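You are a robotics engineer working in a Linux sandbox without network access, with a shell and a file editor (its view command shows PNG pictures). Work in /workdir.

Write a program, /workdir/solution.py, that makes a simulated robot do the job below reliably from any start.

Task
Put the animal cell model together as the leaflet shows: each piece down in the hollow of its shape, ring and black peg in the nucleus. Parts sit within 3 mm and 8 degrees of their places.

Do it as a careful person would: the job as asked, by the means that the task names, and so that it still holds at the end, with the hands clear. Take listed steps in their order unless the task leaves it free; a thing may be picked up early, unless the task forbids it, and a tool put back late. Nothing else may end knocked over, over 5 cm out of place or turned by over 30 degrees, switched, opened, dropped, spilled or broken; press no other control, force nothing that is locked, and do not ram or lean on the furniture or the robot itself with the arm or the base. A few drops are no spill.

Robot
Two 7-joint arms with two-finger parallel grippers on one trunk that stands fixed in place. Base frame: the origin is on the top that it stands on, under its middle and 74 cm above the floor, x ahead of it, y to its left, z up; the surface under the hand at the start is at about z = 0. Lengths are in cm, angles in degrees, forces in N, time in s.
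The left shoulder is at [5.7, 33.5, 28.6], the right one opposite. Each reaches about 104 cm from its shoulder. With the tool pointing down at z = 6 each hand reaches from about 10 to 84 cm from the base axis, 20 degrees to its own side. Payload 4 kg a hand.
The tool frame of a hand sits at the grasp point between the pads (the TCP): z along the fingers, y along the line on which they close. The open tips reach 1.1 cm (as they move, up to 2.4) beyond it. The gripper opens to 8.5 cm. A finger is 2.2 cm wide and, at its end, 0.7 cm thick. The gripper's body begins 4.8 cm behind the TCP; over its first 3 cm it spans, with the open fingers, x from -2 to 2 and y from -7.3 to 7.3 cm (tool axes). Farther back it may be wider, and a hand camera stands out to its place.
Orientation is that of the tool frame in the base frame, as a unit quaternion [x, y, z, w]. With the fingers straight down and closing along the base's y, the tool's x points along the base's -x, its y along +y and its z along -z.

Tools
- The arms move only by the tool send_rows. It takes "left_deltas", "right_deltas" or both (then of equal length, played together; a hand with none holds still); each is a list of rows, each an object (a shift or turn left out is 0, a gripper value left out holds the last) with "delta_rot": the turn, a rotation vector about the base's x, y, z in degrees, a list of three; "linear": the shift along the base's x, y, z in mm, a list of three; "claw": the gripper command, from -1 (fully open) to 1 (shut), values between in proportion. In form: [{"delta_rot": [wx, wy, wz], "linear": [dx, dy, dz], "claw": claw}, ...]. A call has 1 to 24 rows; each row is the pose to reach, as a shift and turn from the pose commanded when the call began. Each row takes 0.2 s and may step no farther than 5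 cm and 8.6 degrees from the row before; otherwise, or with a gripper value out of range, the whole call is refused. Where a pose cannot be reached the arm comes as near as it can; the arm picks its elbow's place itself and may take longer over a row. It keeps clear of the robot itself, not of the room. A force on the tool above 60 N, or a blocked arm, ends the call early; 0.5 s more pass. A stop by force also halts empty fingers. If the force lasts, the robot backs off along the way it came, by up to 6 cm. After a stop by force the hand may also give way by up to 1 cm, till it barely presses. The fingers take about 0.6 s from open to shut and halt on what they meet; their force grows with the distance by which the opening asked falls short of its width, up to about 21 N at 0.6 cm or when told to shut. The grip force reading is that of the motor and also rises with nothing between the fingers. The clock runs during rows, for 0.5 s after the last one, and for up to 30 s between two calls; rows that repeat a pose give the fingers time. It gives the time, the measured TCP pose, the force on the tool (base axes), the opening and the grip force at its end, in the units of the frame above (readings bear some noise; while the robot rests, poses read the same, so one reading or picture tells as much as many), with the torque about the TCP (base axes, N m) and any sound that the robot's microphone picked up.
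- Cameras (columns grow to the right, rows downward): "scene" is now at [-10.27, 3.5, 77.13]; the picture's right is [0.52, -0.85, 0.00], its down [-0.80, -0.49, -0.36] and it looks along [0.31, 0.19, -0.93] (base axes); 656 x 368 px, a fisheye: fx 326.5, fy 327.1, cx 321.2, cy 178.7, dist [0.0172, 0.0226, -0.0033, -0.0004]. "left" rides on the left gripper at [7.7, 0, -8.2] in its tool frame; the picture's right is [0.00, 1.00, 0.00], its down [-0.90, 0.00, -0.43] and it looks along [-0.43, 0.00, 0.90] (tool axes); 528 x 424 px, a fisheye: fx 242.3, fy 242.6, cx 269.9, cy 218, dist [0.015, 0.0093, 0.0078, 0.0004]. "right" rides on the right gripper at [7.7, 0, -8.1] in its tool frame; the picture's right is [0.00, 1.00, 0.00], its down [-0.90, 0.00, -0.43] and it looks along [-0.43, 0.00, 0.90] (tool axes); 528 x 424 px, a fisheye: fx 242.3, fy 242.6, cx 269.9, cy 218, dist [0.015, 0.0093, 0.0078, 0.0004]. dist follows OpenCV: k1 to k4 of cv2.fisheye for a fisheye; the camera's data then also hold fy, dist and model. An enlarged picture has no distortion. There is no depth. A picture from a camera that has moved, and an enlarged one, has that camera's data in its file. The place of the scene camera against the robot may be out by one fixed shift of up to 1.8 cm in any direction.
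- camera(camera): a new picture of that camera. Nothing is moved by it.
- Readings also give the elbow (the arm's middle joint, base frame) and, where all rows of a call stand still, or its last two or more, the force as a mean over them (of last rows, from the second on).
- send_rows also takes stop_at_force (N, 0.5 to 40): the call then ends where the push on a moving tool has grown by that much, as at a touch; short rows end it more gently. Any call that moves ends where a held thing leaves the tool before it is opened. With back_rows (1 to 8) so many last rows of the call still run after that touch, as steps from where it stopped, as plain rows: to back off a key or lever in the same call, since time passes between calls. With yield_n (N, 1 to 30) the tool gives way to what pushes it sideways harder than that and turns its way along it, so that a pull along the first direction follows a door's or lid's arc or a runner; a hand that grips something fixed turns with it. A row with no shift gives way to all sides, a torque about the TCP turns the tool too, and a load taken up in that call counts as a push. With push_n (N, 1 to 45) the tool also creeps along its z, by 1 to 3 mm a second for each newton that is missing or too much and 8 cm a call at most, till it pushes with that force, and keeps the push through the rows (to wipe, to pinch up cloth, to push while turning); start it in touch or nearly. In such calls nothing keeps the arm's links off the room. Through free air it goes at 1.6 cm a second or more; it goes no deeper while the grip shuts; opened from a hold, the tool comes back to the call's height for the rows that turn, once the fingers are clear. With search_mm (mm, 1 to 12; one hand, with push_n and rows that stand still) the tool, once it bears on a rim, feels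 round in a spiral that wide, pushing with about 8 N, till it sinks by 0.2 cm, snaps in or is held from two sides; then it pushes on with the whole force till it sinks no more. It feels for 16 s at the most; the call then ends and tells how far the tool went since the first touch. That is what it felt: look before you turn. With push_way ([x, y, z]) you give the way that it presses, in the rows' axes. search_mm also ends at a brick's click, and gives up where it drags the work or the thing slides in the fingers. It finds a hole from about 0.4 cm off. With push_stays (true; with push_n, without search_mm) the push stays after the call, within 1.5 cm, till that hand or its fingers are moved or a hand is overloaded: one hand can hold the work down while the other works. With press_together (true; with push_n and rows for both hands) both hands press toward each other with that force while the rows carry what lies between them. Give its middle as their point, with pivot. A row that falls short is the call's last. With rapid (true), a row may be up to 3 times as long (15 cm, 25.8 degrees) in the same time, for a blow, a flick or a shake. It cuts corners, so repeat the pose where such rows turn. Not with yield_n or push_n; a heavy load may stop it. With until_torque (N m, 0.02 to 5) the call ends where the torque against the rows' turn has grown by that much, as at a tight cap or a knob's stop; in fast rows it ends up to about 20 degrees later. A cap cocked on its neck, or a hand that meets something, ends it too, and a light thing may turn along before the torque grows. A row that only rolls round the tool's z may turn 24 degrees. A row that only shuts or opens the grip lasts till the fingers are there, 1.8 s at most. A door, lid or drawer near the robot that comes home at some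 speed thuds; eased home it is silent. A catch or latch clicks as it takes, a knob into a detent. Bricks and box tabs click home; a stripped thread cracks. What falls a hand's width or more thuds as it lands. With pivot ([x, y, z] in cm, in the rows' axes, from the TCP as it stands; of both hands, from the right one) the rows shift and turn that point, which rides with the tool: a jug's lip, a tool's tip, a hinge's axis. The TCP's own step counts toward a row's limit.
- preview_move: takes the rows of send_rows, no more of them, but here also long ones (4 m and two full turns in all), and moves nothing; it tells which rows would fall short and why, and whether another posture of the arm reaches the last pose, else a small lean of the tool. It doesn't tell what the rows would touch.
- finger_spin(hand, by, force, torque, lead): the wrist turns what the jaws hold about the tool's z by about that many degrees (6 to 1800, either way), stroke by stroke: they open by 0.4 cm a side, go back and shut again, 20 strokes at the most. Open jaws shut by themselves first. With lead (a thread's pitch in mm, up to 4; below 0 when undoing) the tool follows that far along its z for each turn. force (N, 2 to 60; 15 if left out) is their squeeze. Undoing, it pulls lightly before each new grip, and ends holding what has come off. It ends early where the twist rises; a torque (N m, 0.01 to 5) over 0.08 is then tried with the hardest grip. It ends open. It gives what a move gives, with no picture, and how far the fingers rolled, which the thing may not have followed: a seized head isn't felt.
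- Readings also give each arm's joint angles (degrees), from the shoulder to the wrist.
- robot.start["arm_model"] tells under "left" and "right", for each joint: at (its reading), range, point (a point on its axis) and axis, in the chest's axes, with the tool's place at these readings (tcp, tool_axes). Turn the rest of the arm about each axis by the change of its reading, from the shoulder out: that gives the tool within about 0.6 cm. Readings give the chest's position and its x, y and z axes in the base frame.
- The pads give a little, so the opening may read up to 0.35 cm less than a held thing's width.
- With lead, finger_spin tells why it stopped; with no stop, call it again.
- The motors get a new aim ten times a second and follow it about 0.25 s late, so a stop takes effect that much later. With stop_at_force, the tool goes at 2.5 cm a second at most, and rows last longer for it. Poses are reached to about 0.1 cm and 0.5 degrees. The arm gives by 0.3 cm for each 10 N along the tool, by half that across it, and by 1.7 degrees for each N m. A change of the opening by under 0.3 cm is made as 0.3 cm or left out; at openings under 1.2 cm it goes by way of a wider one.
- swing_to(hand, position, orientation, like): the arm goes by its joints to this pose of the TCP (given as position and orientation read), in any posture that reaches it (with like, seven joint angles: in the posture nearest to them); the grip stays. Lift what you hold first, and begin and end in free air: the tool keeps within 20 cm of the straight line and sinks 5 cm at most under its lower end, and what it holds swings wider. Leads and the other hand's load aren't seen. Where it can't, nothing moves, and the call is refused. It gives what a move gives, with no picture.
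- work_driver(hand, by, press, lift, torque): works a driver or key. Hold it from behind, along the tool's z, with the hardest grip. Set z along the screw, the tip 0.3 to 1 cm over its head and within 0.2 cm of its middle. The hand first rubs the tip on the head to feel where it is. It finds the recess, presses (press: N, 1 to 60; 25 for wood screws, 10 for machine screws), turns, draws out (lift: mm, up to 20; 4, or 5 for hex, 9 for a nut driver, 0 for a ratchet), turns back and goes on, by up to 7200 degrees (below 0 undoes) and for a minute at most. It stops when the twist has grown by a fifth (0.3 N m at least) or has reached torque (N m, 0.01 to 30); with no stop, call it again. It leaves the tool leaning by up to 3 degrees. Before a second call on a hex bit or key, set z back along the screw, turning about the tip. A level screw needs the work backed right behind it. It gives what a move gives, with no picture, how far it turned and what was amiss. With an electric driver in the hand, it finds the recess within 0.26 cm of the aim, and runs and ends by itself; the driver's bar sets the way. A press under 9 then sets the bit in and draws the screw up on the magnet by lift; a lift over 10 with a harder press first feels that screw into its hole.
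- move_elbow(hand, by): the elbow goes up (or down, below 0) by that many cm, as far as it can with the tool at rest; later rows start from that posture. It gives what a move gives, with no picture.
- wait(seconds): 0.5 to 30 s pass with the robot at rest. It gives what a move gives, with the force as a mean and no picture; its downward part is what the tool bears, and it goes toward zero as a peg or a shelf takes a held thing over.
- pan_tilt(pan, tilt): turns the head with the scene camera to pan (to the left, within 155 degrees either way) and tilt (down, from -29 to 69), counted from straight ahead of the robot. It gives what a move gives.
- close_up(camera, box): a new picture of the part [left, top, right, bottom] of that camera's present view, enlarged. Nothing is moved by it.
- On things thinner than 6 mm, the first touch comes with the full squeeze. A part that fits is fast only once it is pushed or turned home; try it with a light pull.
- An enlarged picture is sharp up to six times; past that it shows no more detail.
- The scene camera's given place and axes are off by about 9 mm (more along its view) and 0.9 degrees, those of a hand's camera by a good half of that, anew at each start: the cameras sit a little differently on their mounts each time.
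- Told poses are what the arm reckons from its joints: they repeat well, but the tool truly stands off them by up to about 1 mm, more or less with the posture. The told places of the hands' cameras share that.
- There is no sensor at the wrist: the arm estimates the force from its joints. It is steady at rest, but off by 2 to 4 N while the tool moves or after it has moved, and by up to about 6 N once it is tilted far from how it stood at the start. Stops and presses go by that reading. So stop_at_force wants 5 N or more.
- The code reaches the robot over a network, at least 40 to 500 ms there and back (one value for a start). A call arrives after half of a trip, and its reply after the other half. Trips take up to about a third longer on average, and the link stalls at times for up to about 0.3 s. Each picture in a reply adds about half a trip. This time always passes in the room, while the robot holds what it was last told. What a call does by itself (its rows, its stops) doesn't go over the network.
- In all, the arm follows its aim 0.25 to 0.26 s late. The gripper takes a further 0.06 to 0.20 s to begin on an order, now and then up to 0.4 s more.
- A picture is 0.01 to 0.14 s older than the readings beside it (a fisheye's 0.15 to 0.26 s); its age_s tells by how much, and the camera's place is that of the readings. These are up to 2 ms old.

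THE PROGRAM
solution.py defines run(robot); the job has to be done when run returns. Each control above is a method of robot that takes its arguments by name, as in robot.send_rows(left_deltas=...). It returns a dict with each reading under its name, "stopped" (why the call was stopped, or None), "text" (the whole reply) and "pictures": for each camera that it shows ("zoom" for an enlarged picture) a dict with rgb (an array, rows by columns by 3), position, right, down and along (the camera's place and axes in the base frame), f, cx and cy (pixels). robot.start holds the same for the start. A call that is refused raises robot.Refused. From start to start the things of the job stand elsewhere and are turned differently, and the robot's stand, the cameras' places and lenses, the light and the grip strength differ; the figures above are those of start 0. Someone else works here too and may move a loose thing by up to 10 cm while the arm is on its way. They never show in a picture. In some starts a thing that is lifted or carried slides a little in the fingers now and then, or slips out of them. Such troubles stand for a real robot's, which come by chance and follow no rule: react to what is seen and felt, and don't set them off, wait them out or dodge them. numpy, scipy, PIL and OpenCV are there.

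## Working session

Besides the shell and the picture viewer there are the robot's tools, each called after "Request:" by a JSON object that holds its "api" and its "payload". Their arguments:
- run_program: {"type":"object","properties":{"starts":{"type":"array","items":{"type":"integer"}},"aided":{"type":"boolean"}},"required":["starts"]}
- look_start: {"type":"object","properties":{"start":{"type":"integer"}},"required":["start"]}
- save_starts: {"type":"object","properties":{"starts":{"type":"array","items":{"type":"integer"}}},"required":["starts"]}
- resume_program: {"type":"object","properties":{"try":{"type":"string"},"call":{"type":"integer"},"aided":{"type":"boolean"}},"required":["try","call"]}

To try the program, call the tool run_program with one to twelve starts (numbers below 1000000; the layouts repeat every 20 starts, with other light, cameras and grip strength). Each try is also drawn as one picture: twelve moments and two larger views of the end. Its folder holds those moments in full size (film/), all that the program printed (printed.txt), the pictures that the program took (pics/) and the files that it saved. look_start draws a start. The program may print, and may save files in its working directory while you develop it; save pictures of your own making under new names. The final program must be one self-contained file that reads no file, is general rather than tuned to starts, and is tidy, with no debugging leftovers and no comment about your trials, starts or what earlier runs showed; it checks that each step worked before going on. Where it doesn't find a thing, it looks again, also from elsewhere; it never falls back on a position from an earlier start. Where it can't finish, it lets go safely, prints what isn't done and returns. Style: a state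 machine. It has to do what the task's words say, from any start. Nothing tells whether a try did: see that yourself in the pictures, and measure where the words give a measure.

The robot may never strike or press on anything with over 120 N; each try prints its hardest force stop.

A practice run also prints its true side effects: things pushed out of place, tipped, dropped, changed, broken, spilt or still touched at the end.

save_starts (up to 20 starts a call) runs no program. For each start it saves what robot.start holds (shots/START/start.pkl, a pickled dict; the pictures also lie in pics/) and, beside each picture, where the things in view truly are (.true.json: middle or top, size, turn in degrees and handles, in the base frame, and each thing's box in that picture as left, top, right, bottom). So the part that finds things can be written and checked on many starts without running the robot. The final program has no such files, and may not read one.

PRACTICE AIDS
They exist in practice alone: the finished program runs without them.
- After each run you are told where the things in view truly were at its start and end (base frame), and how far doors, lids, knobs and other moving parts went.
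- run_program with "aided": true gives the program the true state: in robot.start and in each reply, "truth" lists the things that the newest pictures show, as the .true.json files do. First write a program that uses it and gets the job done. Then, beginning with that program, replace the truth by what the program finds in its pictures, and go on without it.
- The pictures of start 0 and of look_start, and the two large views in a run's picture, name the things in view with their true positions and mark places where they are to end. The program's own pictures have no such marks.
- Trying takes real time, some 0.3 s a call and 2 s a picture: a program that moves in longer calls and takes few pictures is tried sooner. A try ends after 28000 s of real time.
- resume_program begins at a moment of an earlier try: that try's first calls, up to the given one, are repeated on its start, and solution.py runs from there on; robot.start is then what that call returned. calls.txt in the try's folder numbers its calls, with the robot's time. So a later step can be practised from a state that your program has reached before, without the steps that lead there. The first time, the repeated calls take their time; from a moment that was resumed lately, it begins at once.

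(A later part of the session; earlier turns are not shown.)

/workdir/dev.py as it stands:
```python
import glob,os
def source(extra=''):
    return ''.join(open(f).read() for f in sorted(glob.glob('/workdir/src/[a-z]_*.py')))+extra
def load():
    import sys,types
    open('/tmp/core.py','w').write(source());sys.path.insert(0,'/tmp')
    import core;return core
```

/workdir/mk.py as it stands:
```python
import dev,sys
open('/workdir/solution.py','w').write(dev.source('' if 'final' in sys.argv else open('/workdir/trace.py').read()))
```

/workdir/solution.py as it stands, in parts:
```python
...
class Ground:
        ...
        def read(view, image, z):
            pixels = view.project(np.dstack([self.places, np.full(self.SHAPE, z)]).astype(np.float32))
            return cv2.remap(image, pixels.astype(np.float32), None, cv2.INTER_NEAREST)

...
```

```bash
cd /workdir && grep -v '^    ' runs/015_start324/log.txt | awk '$1>690' | cut -c1-110 | awk '{printf "%s %s %s %s | ", $1,$2,$3,$4} END{print ""}' | cut -c1-2500; grep -n '!' runs/015_start*/log.txt | grep -v 'sound\|preview' | cut -c6-190 | head -40
```

```text
752 r smooth seek->CHOOSE | 753 l smooth choose->INSPECT | 762 l smooth inspect->CHOOSE | 762 l smooth choose->INSPECT | 774 l smooth inspect->CHOOSE | 782 r smooth choose->INSPECT | 788 r smooth inspect->CHOOSE | 788 r smooth choose->INSPECT | 796 r smooth inspect->CHOOSE | 800 l smooth choose->INSPECT | 808 l smooth inspect->CHOOSE | 808 l smooth choose->INSPECT | 818 l smooth inspect->CHOOSE | 826 r smooth choose->INSPECT | 832 r smooth inspect->CHOOSE | 836 l smooth choose->INSPECT | 843 l smooth inspect->CHOOSE | 843 l smooth choose->SEEK | 907 l smooth seek->CHOOSE | 907 l smooth choose->INSPECT | 918 l smooth inspect->CHOOSE | 930 r smooth choose->INSPECT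 | 936 r smooth inspect->CHOOSE | 936 r golgi choose->INSPECT | 944 r golgi inspect->PLAN | 944 r golgi plan->GRASP | 963 r golgi grasp->CARRY | 968 r golgi carry->ALIGN | The cell body was | 994 r golgi align->PUT_BACK | 1001 r golgi put_back->SET_DOWN | 1012 r golgi set_down->INSPECT | 1021 r golgi inspect->PLAN | 1021 r golgi plan->GRASP | 1035 r golgi grasp->CARRY | 1040 r golgi carry->ALIGN | The cell body was | 1065 r golgi align->PUT_BACK | 1073 r golgi put_back->SET_DOWN | 1083 r golgi set_down->INSPECT | 1090 r golgi inspect->PLAN | 1090 r golgi plan->GRASP | 1104 r golgi grasp->CARRY | 1109 r golgi carry->ALIGN | The cell body was | 1134 r golgi align->PUT_BACK | 1142 r golgi put_back->SET_DOWN | 1152 r golgi set_down->INSPECT | 1159 r golgi inspect->PLAN | 1159 r golgi plan->GRASP | 1174 r golgi grasp->CARRY | 1179 r golgi carry->ALIGN | The cell body was | 1204 r golgi align->PUT_BACK | 1211 r golgi put_back->SET_DOWN | 1222 r golgi set_down->INSPECT | 1231 r golgi inspect->PLAN | 1231 r golgi plan->GRASP | 1248 r golgi grasp->CARRY | 1252 r golgi carry->ALIGN | The cell body was | 1278 r golgi align->PUT_BACK | 1286 r golgi put_back->SET_DOWN | 1296 r golgi set_down->INSPECT | 1306 r golgi inspect->PLAN | 1306 r golgi plan->GRASP | 1322 r golgi grasp->CARRY | 1327 r golgi carry->ALIGN | The cell body was | 1352 r golgi align->PUT_BACK | 1360 r golgi put_back->SET_DOWN | 1370 r golgi set_down->INSPECT | 1377 r golgi inspect->PLAN | 1377 r golgi plan->GRASP | 1392 r golgi grasp->CARRY | 1396 r golgi carry->ALIGN | The cell body was | 1422 r golgi align->PUT_BACK | 1429 r golgi put_back->SET_DOWN | 1440 r golgi set_down->INSPECT | 1449 r golgi inspect->PLAN | 1449 r golgi plan->GRASP | 1466 r golgi grasp->CARRY | 1471 r golgi carry->ALIGN | The cell body was |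 1496 r golgi align->PUT_BACK 
015_start300/log.txt:191:    ! send_rows stopped in row 6 (right hand): the force on the tool changed by as much as was asked; the commanded pose now l
015_start300/log.txt:338:    ! send_rows stopped in row 6 (left hand): the force on the tool changed by as much as was asked; the commanded pose now li
015_start305/log.txt:238:    ! send_rows stopped in row 6 (left hand): the force on the tool changed by as much as was asked; the commanded pose now li
015_start305/log.txt:360:    ! send_rows stopped in row 5 (right hand): the force on the tool changed by as much as was asked; the commanded pose now l
015_start305/log.txt:372:    ! send_rows stopped in row 6 (right hand): the force on the tool changed by as much as was asked; the commanded pose now l
015_start305/log.txt:384:    ! go failed left [29.2, 43.8, 10.9] [45.7, 47.3, 35.5] [-58.5, 21.2, -8.0, 135.0, 147.3, -37.8, -40.7]
015_start305/log.txt:385:    ! go failed left [29.3, 43.9, 20.9] [45.7, 47.3, 35.5] [-56.0, 6.3, -4.4, 126.1, 154.8, -59.7, -53.2]
015_start305/log.txt:386:    ! go failed left [29.4, 35.9, 30.9] [45.7, 47.3, 35.5] [-54.4, -10.2, -12.6, 120.0, 153.8, -77.0, -70.3]
015_start308/log.txt:312:    ! send_rows stopped in row 5 (left hand): the force on the tool changed by as much as was asked; the commanded pose now li
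015_start313/log.txt:244:    ! send_rows stopped in row 5 (left hand): the force on the tool changed by as much as was asked; the commanded pose now li
015_start316/log.txt:121:    ! send_rows stopped in row 6 (left hand): the held thing left the tool; the commanded pose is now the measured one
015_start316/log.txt:216:    ! send_rows stopped in row 6 (right hand): the force on the tool changed by as much as was asked; the commanded pose now l
015_start316/log.txt:245:    ! send_rows stopped in row 6 (right hand): the force on the tool changed by as much as was asked; the commanded pose now l
015_start316/log.txt:260:    ! send_rows stopped in row 5 (right hand): the force on the tool changed by as much as was asked; the commanded pose now l
015_start316/log.txt:305:    ! send_rows stopped in row 6 (right hand): the force on the tool changed by as much as was asked; the commanded pose now l
015_start316/log.txt:316:    ! send_rows stopped in row 6 (right hand): the force on the tool changed by as much as was asked; the commanded pose now l
015_start316/log.txt:318:    ! search .1] right_elbow: [20.41, -5.51, 57.0] right joints allow a turn about the tool's z of: [160.0, -280.0] the right tool went since the first touch: [
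015_start317/log.txt:39:    ! send_rows stopped in row 6 (left hand): the force on the tool changed by as much as was asked; the commanded pose now li
015_start317/log.txt:100:    ! send_rows stopped in row 5 (right hand): the held thing left the tool; the commanded pose is now the measured one
015_start317/log.txt:159:    ! send_rows stopped in row 6 (right hand): the held thing left the tool; the commanded pose is now the measured one
015_start317/log.txt:160:    ! go failed right [46.1, -17.7, 11.7] [33.0, 5.7, 11.2] [16.6, 36.3, -2.4, 94.4, -2.6, 60.2, 18.4]
015_start317/log.txt:348:    ! send_rows stopped in row 5 (left hand): the force on the tool changed by as much as was asked; the commanded pose now li
015_start318/log.txt:98:    ! send_rows stopped in row 10 (left hand): the force on the tool changed by as much as was asked; the commanded pose now l
015_start318/log.txt:168:    ! send_rows stopped in row 6 (left hand): the force on the tool changed by as much as was asked; the commanded pose now li
015_start318/log.txt:184:    ! send_rows stopped in row 10 (left hand): the held thing left the tool; the commanded pose is now the measured one
015_start318/log.txt:185:    ! go failed left [17.3, -4.7, 11.2] [19.5, 7.2, 11.2] [74.9, 26.7, 2.4, 113.0, -1.7, 40.2, 18.5]
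015_start318/log.txt:244:    ! send_rows stopped in row 6 (left hand): the held thing left the tool; the commanded pose is now the measured one
015_start318/log.txt:245:    ! go failed left [30.9, 43.2, 11.3] [24.3, 5.4, 11.3] [10.6, 16.8, 40.0, 135.5, -19.3, 32.7, 90.1]
015_start318/log.txt:258:    ! go failed left [24.5, 6.6, 11.3] [24.3, 5.4, 11.3] [109.6, 47.5, 87.0, 127.4, -55.2, 63.5, -173.6]
015_start318/log.txt:260:    ! go failed left [24.5, 6.6, 11.3] [29.9, 46.8, 11.3] [109.6, 47.5, 87.0, 127.4, -55.2, 63.5, -173.6]
015_start318/log.txt:261:    ! go failed left [24.5, 6.6, 11.3] [30.5, -3.9, 11.3] [109.6, 47.5, 87.0, 127.4, -55.2, 63.5, -173.6]
015_start318/log.txt:262:    ! go failed left [24.5, 6.6, 11.3] [30.4, -3.9, 11.3] [109.6, 47.5, 87.0, 127.4, -55.2, 63.5, -173.6]
015_start318/log.txt:263:    ! go failed left [24.5, 6.6, 11.3] [30.5, -3.9, 11.3] [109.6, 47.5, 87.0, 127.4, -55.2, 63.5, -173.6]
015_start318/log.txt:264:    ! go failed left [24.5, 6.6, 11.3] [24.5, -9.9, 11.3] [109.6, 47.5, 87.0, 127.4, -55.2, 63.5, -173.6]
015_start318/log.txt:265:    ! go failed left [24.5, 6.6, 11.3] [24.5, -9.9, 11.3] [109.6, 47.5, 87.0, 127.4, -55.2, 63.5, -173.6]
015_start318/log.txt:266:    ! go failed left [24.5, 6.6, 11.3] [24.5, -9.9, 11.3] [109.6, 47.5, 87.0, 127.4, -55.2, 63.5, -173.6]
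015_start318/log.txt:267:    ! go failed left [24.5, 6.6, 11.3] [24.4, -9.9, 11.3] [109.6, 47.5, 87.0, 127.4, -55.2, 63.5, -173.6]
015_start318/log.txt:268:    ! go failed left [24.5, 6.6, 11.3] [24.4, -9.9, 11.3] [109.6, 47.5, 87.0, 127.4, -55.2, 63.5, -173.6]
015_start318/log.txt:269:    ! go failed left [24.5, 6.6, 11.3] [31.9, -11.4, 11.3] [109.6, 47.5, 87.0, 127.4, -55.2, 63.5, -173.6]
015_start318/log.txt:270:    ! go failed left [24.5, 6.6, 11.3] [32.0, -11.4, 11.3] [109.6, 47.5, 87.0, 127.4, -55.2, 63.5, -173.6]
```

```bash
cd /workdir && sed -n '236,259p;278,312p' runs/015_start318/log.txt | cut -c1-170; echo; sed -n '296,390p' runs/015_start305/log.txt | grep -v 'body\|grip' | cut -c1-150
```

```text
406 l mitoch choose->INSPECT cpu0.0 [30.0, 52.0, 2.0]
    fit [78, 79] q0.85 [30.5, 51.97, 1.92] lean 0
413 l mitoch inspect->PLAN cpu0.7 
413 l mitoch plan->GRASP cpu0.0 slot [24.0, 5.0] tilt 0/0 w2.07 +1.7/1.2 c1.1
    refit [80] mitoch q0.84 n76 [-0.03, 0.04, 0.0] [-0.0, 0.0, 0.1]
    feel True [-0.0, 0.0, -0.02] F [0.6, 0.7, 1.3] w 3.85
    grip 0 -> 2.09 38.7
424 l mitoch grasp->CARRY cpu0.1 
    ! send_rows stopped in row 6 (left hand): the held thing left the tool; the commanded pose is now the measured one
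    ! go failed left [30.9, 43.2, 11.3] [24.3, 5.4, 11.3] [10.6, 16.8, 40.0, 135.5, -19.3, 32.7, 90.1]
426 l mitoch carry->DROPPED cpu0.0 
The mitochondrion slipped from the fingers.
    grip 2.69 -> 2.68 0.1
432 l mitoch dropped->CHOOSE cpu0.2 
432 l mitoch choose->INSPECT cpu0.0 [30.0, 47.0, 2.0]
    fit [82, 83] q0.86 [29.97, 46.96, 2.1] lean 1
436 l mitoch inspect->PLAN cpu0.7 
436 l mitoch plan->GRASP cpu0.0 slot [24.0, 5.0] tilt 0/0 w2.07 +1.7/1.2 c1.8
    refit [84] mitoch q0.84 n75 [0.06, -0.05, -0.0] [-0.0, 0.0, 0.0]
    feel True [-0.01, -0.03, -0.04] F [0.2, 1.0, 1.2] w 3.81
    grip 0 -> 2.09 38.8
447 l mitoch grasp->CARRY cpu0.1 
    ! go failed left [24.5, 6.6, 11.3] [24.3, 5.4, 11.3] [109.6, 47.5, 87.0, 127.4, -55.2, 63.5, -173.6]
455 l mitoch carry->PUT_BACK cpu0.0 
    feel True [-0.06, -0.04, 0.01] F [1.3, 0.4, 0.9] w 2.09
    ! send_rows stopped in row 6 (left hand): the force on the tool changed by as much as was asked; the commanded pose now li
    feel False [-0.02, -0.05, 0.41] F [0.0, 1.6, 0.9] w 2.09
    grip 3.77 -> 3.81 0.0
467 l mitoch set_down->INSPECT cpu0.1 
    ! no view left [30.0, -4.0, 1.0]
    ! go failed left [30.6, -3.8, 7.8] [45.7, 47.3, 35.5] [91.2, 46.7, 57.5, 106.7, -49.5, 56.0, -174.8]
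479 r mitoch inspect->INSPECT cpu0.5 
    fit [86, 87] q0.67 [30.53, -4.14, 1.46] lean 0
491 r mitoch inspect->PLAN cpu0.8 
491 r mitoch plan->GRASP cpu0.0 slot [24.0, 5.0] tilt 0/0 w2.07 +1.7/1.2 c0.3
    refit [88] mitoch q0.82 n76 [0.04, 0.05, -0.0] [-0.0, 0.0, 0.6]
    feel True [-0.04, 0.02, -0.01] F [2.9, 0.5, 0.7] w 3.76
    grip 0 -> 2.09 38.7
502 r mitoch grasp->CARRY cpu0.1 
504 r mitoch carry->ALIGN cpu0.0 
    held 89 mitoch q0.76 n36 [0.04, 0.0, 0.07] [0.2, -0.6, -0.8]
    body [89] [0.03, 0.05, 0.0] -0.0 s0.65 n28
    body [89, 90] [-0.01, 0.05, -0.06] -0.1 s0.83 n200
    feel True [0.03, 0.04, -0.03] F [2.0, 0.9, 1.4] w 2.09
    held 91 mitoch q0.85 n35 [0.02, 0.01, 0.01] [0.0, 0.9, -0.1]
    body [91] [0.11, 0.03, 0.03] 0.0 s0.65 n20
    body [91, 92] [0.02, 0.03, 0.05] 0.0 s0.83 n176
    feel True [0.0, -0.03, -0.06] F [1.8, 0.8, 0.8] w 2.09
510 r mitoch align->INSERT cpu0.3 
    feel True [-0.04, 0.05, 0.19] F [0.5, -1.4, 4.8] w 2.09
    grip 3.27 -> 3.28 0.0
514 r mitoch insert->CHECK cpu0.0 
    body [93] [0.04, -0.03, 0.0] 0.1 s0.95 n36
    refit [93] mitoch q0.67 n67 [0.02, 0.09, 0.0] [-0.0, -0.0, 0.1]
    refit [93] mitoch q0.67 n67 [0.02, 0.09, 0.0] [-0.0, -0.0, 0.1]
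514 r mitoch check->CHOOSE cpu0.1 
524 l mitoch choose->INSPECT cpu0.0 [19.0, -22.0, 2.0]
    fit [94, 95] q0.86 [19.44, -22.55, 2.01] lean 0
532 l mitoch inspect->PLAN cpu0.7 

    ! preview right hand would fall short: row 5, 6, 7, 8, 9, 10 (row 5: the arm would meet the other arm; short by 2.6 cm and 6.0 degrees; another po
    ! preview right hand would fall short: row 8, 9, 10, 11, 12, 13, 14, 15, 16, 17, 18 (row 8: the arm would meet the other arm; short by 0.3 cm and 
659 r mitoch plan->GRASP cpu0.1 slot [42.0, 3.0] tilt 20/20 w2.13 +1.7/1.2 c5.4
    refit [108] mitoch q0.91 n86 [0.0, 0.0, 0.0] [0.0, 0.0, 0.3]
    feel True [0.07, 0.07, -0.08] F [-2.9, 0.5, 1.8] w 3.88
672 r mitoch grasp->CARRY cpu0.1 
676 r mitoch carry->ALIGN cpu0.0 
    held 109 mitoch q0.71 n44 [0.04, 0.01, 0.02] [0.3, -0.3, 0.5]
    feel True [-0.02, -0.01, -0.0] F [-1.9, -1.5, 2.4] w 2.13
    held 110 mitoch q0.75 n46 [0.03, -0.02, 0.01] [0.2, 0.2, 0.4]
    feel True [0.02, -0.0, 0.01] F [-2.7, -0.6, 1.8] w 2.13
683 r mitoch align->INSERT cpu0.5 
    feel True [0.05, -0.03, 0.02] F [-2.3, -1.6, 2.2] w 2.13
688 r mitoch insert->CHECK cpu0.0 
    refit [112] mitoch q0.59 n67 [-0.13, 0.18, 0.0] [-0.0, 0.0, -0.9]
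    refit [112] mitoch q0.59 n67 [-0.13, 0.18, 0.0] [-0.0, 0.0, -0.9]
688 r mitoch check->CHOOSE cpu0.2 
688 r mitoch choose->INSPECT cpu0.0 [28.0, -38.0, 2.0]
    fit [114, 115] q0.93 [28.72, -38.23, 2.04] lean 0
698 r mitoch inspect->PLAN cpu0.6 
698 r mitoch plan->GRASP cpu0.0 slot [36.0, -11.0] tilt -10/-10 w2.13 +1.7/1.2 c4.1
    refit [116] mitoch q0.95 n71 [-0.01, 0.06, -0.0] [0.0, -0.0, 0.1]
    feel True [-0.03, 0.01, -0.04] F [-0.8, -0.1, 0.2] w 3.85
710 r mitoch grasp->CARRY cpu0.1 
714 r mitoch carry->ALIGN cpu0.0 
    held 117 mitoch q0.86 n39 [0.0, -0.01, 0.04] [-0.1, 0.0, -0.1]
    feel True [-0.01, 0.0, 0.0] F [-0.8, 1.1, 0.9] w 2.13
    held 118 mitoch q0.72 n40 [0.0, 0.01, 0.0] [-0.2, 0.0, -0.1]
    feel True [0.08, 0.03, -0.03] F [-2.5, -0.5, -0.5] w 2.13
720 r mitoch align->INSERT cpu0.4 
    feel True [-0.01, -0.0, 0.06] F [1.4, 1.5, 3.7] w 2.13
724 r mitoch insert->CHECK cpu0.0 
    refit [119] mitoch q0.72 n62 [-0.08, -0.01, 0.0] [-0.0, 0.0, 1.3]
    refit [119] mitoch q0.72 n62 [-0.08, -0.01, 0.0] [-0.0, 0.0, 1.3]
724 r mitoch check->CHOOSE cpu0.1 
724 r lysoso choose->INSPECT cpu0.0 [30.0, -28.0, 2.0]
    fit [120, 121] q0.86 [30.41, -28.38, 1.98] lean 0
734 r lysoso inspect->PLAN cpu0.4 
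734 r lysoso plan->GRASP cpu0.1 slot [29.0, -9.0] tilt 0/0 w2.10 +1.7/1.2 c2.3
    refit [122] lysoso q0.99 n48 [0.03, 0.02, 0.0] [0.0, 0.0, 0.0]
    feel True [0.07, -0.01, -0.08] F [-1.1, -1.2, 0.5] w 3.74
746 r lysoso grasp->CARRY cpu0.1 
749 r lysoso carry->ALIGN cpu0.0 
    held 123 lysoso q0.76 n21 [0.02, 0.03, 0.04] [0.0, -0.5, 0.0]
    feel True [-0.1, -0.01, 0.0] F [-3.5, -0.3, 0.3] w 2.06
    held 124 lysoso q0.86 n21 [-0.01, -0.01, 0.0] [-0.0, 0.9, 0.0]
    feel True [-0.07, -0.04, -0.05] F [-1.5, -0.2, 1.3] w 2.06
755 r lysoso align->INSERT cpu0.3 
    ! send_rows stopped in row 5 (right hand): the force on the tool changed by as much as was asked; the commanded pose now l
    feel False [0.0, 0.03, 0.76] F [-1.6, -1.5, 1.0] w 2.06
758 r lysoso insert->ALIGN cpu0.0 
    held 126 lysoso q0.82 n23 [-0.02, -0.04, 0.01] [-0.0, -0.4, -0.0]
    feel True [-0.04, -0.07, -0.07] F [-1.7, 0.3, 0.5] w 2.06
    held 128 lysoso q0.89 n22 [-0.01, 0.01, 0.0] [-0.0, 0.3, 0.0]
    feel True [0.05, -0.01, 0.01] F [-0.8, -1.9, 0.6] w 2.06
763 r lysoso align->INSERT cpu0.3 
    ! send_rows stopped in row 6 (right hand): the force on the tool changed by as much as was asked; the commanded pose now l
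    feel False [-0.02, 0.04, 0.1] F [-1.3, 0.2, 1.8] w 2.06
768 r lysoso insert->CHECK cpu0.0 
    refit [130] lysoso q0.84 n39 [-0.01, 0.08, 0.0] [-0.0, 0.0, -0.0]
    refit [130] lysoso q0.85 n39 [-0.01, 0.08, 0.0] [-0.0, 0.0, -0.0]
768 r lysoso check->CHOOSE cpu0.2 
777 l lysoso choose->INSPECT cpu0.1 [38.0, 44.0, 2.0]
    fit [132, 133] q0.95 [38.19, 44.14, 2.0] lean 0
786 l lysoso inspect->PLAN cpu0.8 
    ! go failed left [29.2, 43.8, 10.9] [45.7, 47.3, 35.5] [-58.5, 21.2, -8.0, 135.0, 147.3, -37.8, -40.7]
    ! go failed left [29.3, 43.9, 20.9] [45.7, 47.3, 35.5] [-56.0, 6.3, -4.4, 126.1, 154.8, -59.7, -53.2]
    ! go failed left [29.4, 35.9, 30.9] [45.7, 47.3, 35.5] [-54.4, -10.2, -12.6, 120.0, 153.8, -77.0, -70.3]
804 r lysoso plan->INSPECT cpu1.5 
    fit [134, 135] q0.92 [38.06, 44.11, 1.85] lean 0
815 r lysoso inspect->PLAN cpu0.4 
815 r lysoso plan->GRASP cpu0.1 slot [37.0, 12.0] tilt 30/30 w2.10 +1.7/1.2 c8.5
```

```bash
cd /workdir && ls runs/015_start313 runs/015_start313/film | head -40; ls runs/015_start313/pics | tail -4; sed -n 60,204p src/b_model.py
```

```text
runs/015_start313:
calls.txt
film
film.png
log.txt
pics
printed.txt
rec.pkl
solution.py

runs/015_start313/film:
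00_0s.png
01_24s.png
02_62s.png
03_87s.png
04_112s.png
05_162s.png
06_204s.png
07_286s.png
08_358s.png
09_448s.png
10_618s.png
11_658s.png
551_zoom.json
551_zoom.png
555_zoom.json
555_zoom.png
                  hollows=((-3.92, -5.82, 15.6),), grips=((0, -0.65, 0), (0.85, 0, 90), (0, 0, 43)), marked=True)
MITOCHONDRION = Kind("mitochondrion", Prism(bent_bar(3.6, 21.3, 0.95), 2.6, 0.2), (12, 30, 0.62, 0.35), 1,
                     hollows=((10.71, 1.74, -64.4), (1.53, -7.7, 185.6), (-11.86, -1.57, 100.7)),
                     grips=((0, 0, 90), (0, -0.25, 0)), marked=True)
LYSOSOME = Kind("lysosome", Prism(oval(1.05, 1.05, 32), 2.6, 0.4), (98, 142, 0.31, 0.31), 0,
                hollows=((10.69, -3.5, 0), (-9.94, 5.08, 0)))
VACUOLE = Kind("vacuole", Prism(oval(1.875, 1.25), 2.6, 0.2), (), 2,
               hollows=((-8.72, -5.82, -34.2),), grips=((0, 0, 90), (0, 0, 0)))
PEROXISOME = Kind("peroxisome", Prism(oval(1.25, 1.25, 6), 2.6, 0.2), (315, 352, 0.3, 0.3), 6,
                  hollows=((6.91, -6.24, 10.6),), grips=((0, 0, 30), (0, 0, 90), (0, 0, 150)), marked=True)
LEAFLET_ORDER = (NUCLEUS, RING, PEG, ROUGH, SMOOTH, GOLGI, CENTROSOME, MITOCHONDRION, LYSOSOME,
                 VACUOLE, PEROXISOME)

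BOARD_TOP = 0.6


class Body:
    """The oval cell body. Its frame has its origin on the table under its middle."""
    TOP, FLOOR = 3.3, 2.4
    LIP, PLAY, RIM = 0.19, 0.11, 0.48
    radius = 16.0
    RADII = [14.45, 13.84, 12.83, 11.95, 11.33, 10.9, 10.58, 10.36, 10.23, 10.2, 10.3, 10.56, 11.0, 11.63,
             12.44, 13.31, 13.99, 14.32, 14.49, 14.7, 14.66, 14.08, 13.13, 12.15, 11.35, 10.79, 10.47, 10.34,
             10.38, 10.56, 10.86, 11.28, 11.83, 12.55, 13.42, 14.23]

    def __init__(self):
        radius = CubicSpline(np.linspace(0, 2 * np.pi, 37), self.RADII + self.RADII[:1], bc_type="periodic")
        t = np.linspace(0, 2 * np.pi, 160, endpoint=False)
        self.plate = Outline(radius(t)[:, None] * oval(1, 1, len(t)), side=1.0)
        points, outward = [self.plate.middles], [self.plate.normals]
        cell = self.plate.CELL
        grid = np.dstack(np.meshgrid(*(np.arange(n) for n in self.plate.table.shape[::-1])))
        self.hollow_table = np.full(self.plate.table.shape, 1.0, np.float32)
        for kind in LEAFLET_ORDER:
            outline = kind.solid.outline
            for x, y, yaw in kind.hollows:
                rotation = turn(Z_AXIS, yaw)[:2, :2]
                lip = outline.middles + self.LIP * outline.normals
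                keep = np.flatnonzero(outline.distance(lip) > self.LIP - 0.03)[::2]
                points.append(lip[keep] @ rotation.T + (x, y))
                outward.append(-outline.normals[keep] @ rotation.T)
                low, high = ((f(points[-1], 0) - self.plate.origin) / cell for f in (np.min, np.max))
                part = np.s_[max(int(low[1]) - 25, 0):int(high[1]) + 25, max(int(low[0]) - 25, 0):int(high[0]) + 25]
                local = (grid[part] * cell + self.plate.origin - (x, y)) @ rotation
                self.hollow_table[part] = np.minimum(self.hollow_table[part], outline.distance(local))
        self.edge_points = at_height(np.vstack(points), self.TOP)
        self.edge_outward = at_height(np.vstack(outward), 0)
        self.on_lip = np.arange(len(self.edge_points)) >= len(self.plate.middles)

    def from_hollows(self, points):
        """The signed distance from the outlines of the pieces in their places, up to about 0.5 cm."""
        cells = ((points[..., :2] - self.plate.origin) / self.plate.CELL + 0.5).astype(int)
        cells = np.clip(cells, 0, np.array(self.hollow_table.shape[::-1]) - 1)
        return self.hollow_table[cells[..., 1], cells[..., 0]]

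    def distance(self, points):
        z = points[..., 2]
        block = np.maximum(self.plate.distance(points) - self.RIM, z - self.TOP)
        return np.maximum(block, np.minimum(self.PLAY - self.from_hollows(points), z - self.FLOOR))


BODY = Body()


class Leaflet:
    """The leaflet on its stand. Its frame: origin at the middle of its front edge, x toward its back."""
    WIDTH, HEIGHT, RUN = 42.0, 26.5, 14.6

    @classmethod
    def on_face(cls, across, up):
        """Points on its face, so far to the left of its middle and up from its front edge."""
        return np.outer(across, Y_AXIS) + np.outer(up, unit((cls.RUN, 0, cls.HEIGHT)))

    @classmethod
    def distance(cls, points):
        x, y, z = np.moveaxis(points, -1, 0)
        front = (cls.RUN * z - cls.HEIGHT * x) / np.hypot(cls.RUN, cls.HEIGHT)
        return np.maximum.reduce([front, np.abs(y) - cls.WIDTH / 2, z - cls.HEIGHT, x - 20, -x])


def box_points(low, high, spacing):
    """Points on the surface of a box."""
    axes = [np.linspace(a, b, int(np.ceil((b - a) / spacing)) + 1) for a, b in zip(low, high)]
    points = np.stack(np.meshgrid(*axes), -1).reshape(-1, 3)
    return points[(np.isclose(points, low) | np.isclose(points, high)).any(1)]


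def way_out(tool):
    """The steepest direction in which the open fingers slide off what lies between them."""
    return unit(Z_AXIS - tool[:3, 1] * tool[2, 1])


class Gripper:
    """The hand as boxes in its tool frame, for an opening in cm."""
    FULL = 8.5
    PAD_HALF_WIDTH = 1.1

    @staticmethod
    def reach(opening):
        """How far the finger tips stand beyond the tool's origin."""
        return float(np.sqrt(5.75 ** 2 - (opening / 2 - 0.56) ** 2) - 3.32)

    @classmethod
    def finger_boxes(cls, opening):
        tip, y = cls.reach(opening), opening / 2
        boxes = np.array([
            [(-1.1, y, tip - 3.75), (1.1, y + 0.75, tip)],
            [(-0.7, y, tip - 3.75), (0.7, y + 1.1, tip - 0.62)],
            [(-0.7, y, tip - 3.75), (0.7, y + 1.3, tip - 0.95)],
            [(-1.4, y, tip - 5.8), (1.4, y + 2.0, tip - 3.3)],
            [(-1.4, y, tip - 5.8), (1.4, y + 3.1, tip - 4.2)],
            [(-2.0, 0.5, -9.5), (2.0, max(6.8, y + 3.1), tip - 5.2)]])
        other = np.sort(boxes * (1, -1, 1), axis=1)
        return np.vstack([boxes, other])

    PALM_BOXES = np.array([
        [(-3.8, -4.3, -14.0), (3.8, 4.3, -6.2)],
        [(-4.7, -4.7, -32.0), (4.7, 4.7, -14.0)],
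        [(-6.0, -3.8, -15.0), (-3.0, 3.8, -8.4)],
        [(3.0, -2.4, -14.5), (10.2, 2.4, -8.2)],
        [(3.0, -4.8, -26.0), (8.5, 4.8, -17.0)]])

    HULL = np.vstack([box_points(*box, 4.0) for box in PALM_BOXES]
                     + [box_points((-2, -7.3, -8), (2, 7.3, -1.5), 3.0),
                        box_points((-1.1, -5, -1.5), (1.1, 5, 1.2), 2.5),
                        box_points((-1.1, -2.5, 1.2), (1.1, 2.5, 2.4), 2.5)])

    @classmethod
    @lru_cache(maxsize=None)
    def points(cls, opening):
        """Points on the hand's surface, and how much room each wants beyond that of the pads."""
        spacing = [0.45, 0.8, 0.8, 1.2, 1.2, 2.0] * 2 + [2.0, 3.0, 2.0, 2.0, 3.0]
        room = [0, 0, 0, 0.1, 0.1, 0.3] * 2 + [0.5] * 5
        boxes = np.vstack([cls.finger_boxes(opening), cls.PALM_BOXES])
        parts = [box_points(*box, step) for box, step in zip(boxes, spacing)]
        return np.vstack(parts), np.repeat(room, [len(part) for part in parts])

    @classmethod
    def hides(cls, eye, points, opening, margin=0.1):
        """Whether the hand stands between an eye and these points, all in the tool frame."""
        boxes = np.vstack([cls.finger_boxes(opening), cls.PALM_BOXES[:1]])
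        ray = (points - eye)[:, None, :] + 1e-9
        a, b = (boxes[:, 0] - margin - eye) / ray, (boxes[:, 1] + margin - eye) / ray
        enter, leave = np.minimum(a, b).max(2), np.maximum(a, b).min(2)
        return ((enter < leave) & (enter < 1) & (leave > 0)).any(1)
```

```bash
cd /workdir && awk 'length>120' src/*.py; cp -r src src_016 && python3 mk.py && python3 -c "import ast;ast.parse(open('solution.py').read())" && df -h /workdir | tail -1
```

```text
/dev/vda        252G  6.0G   76G   8% /
```

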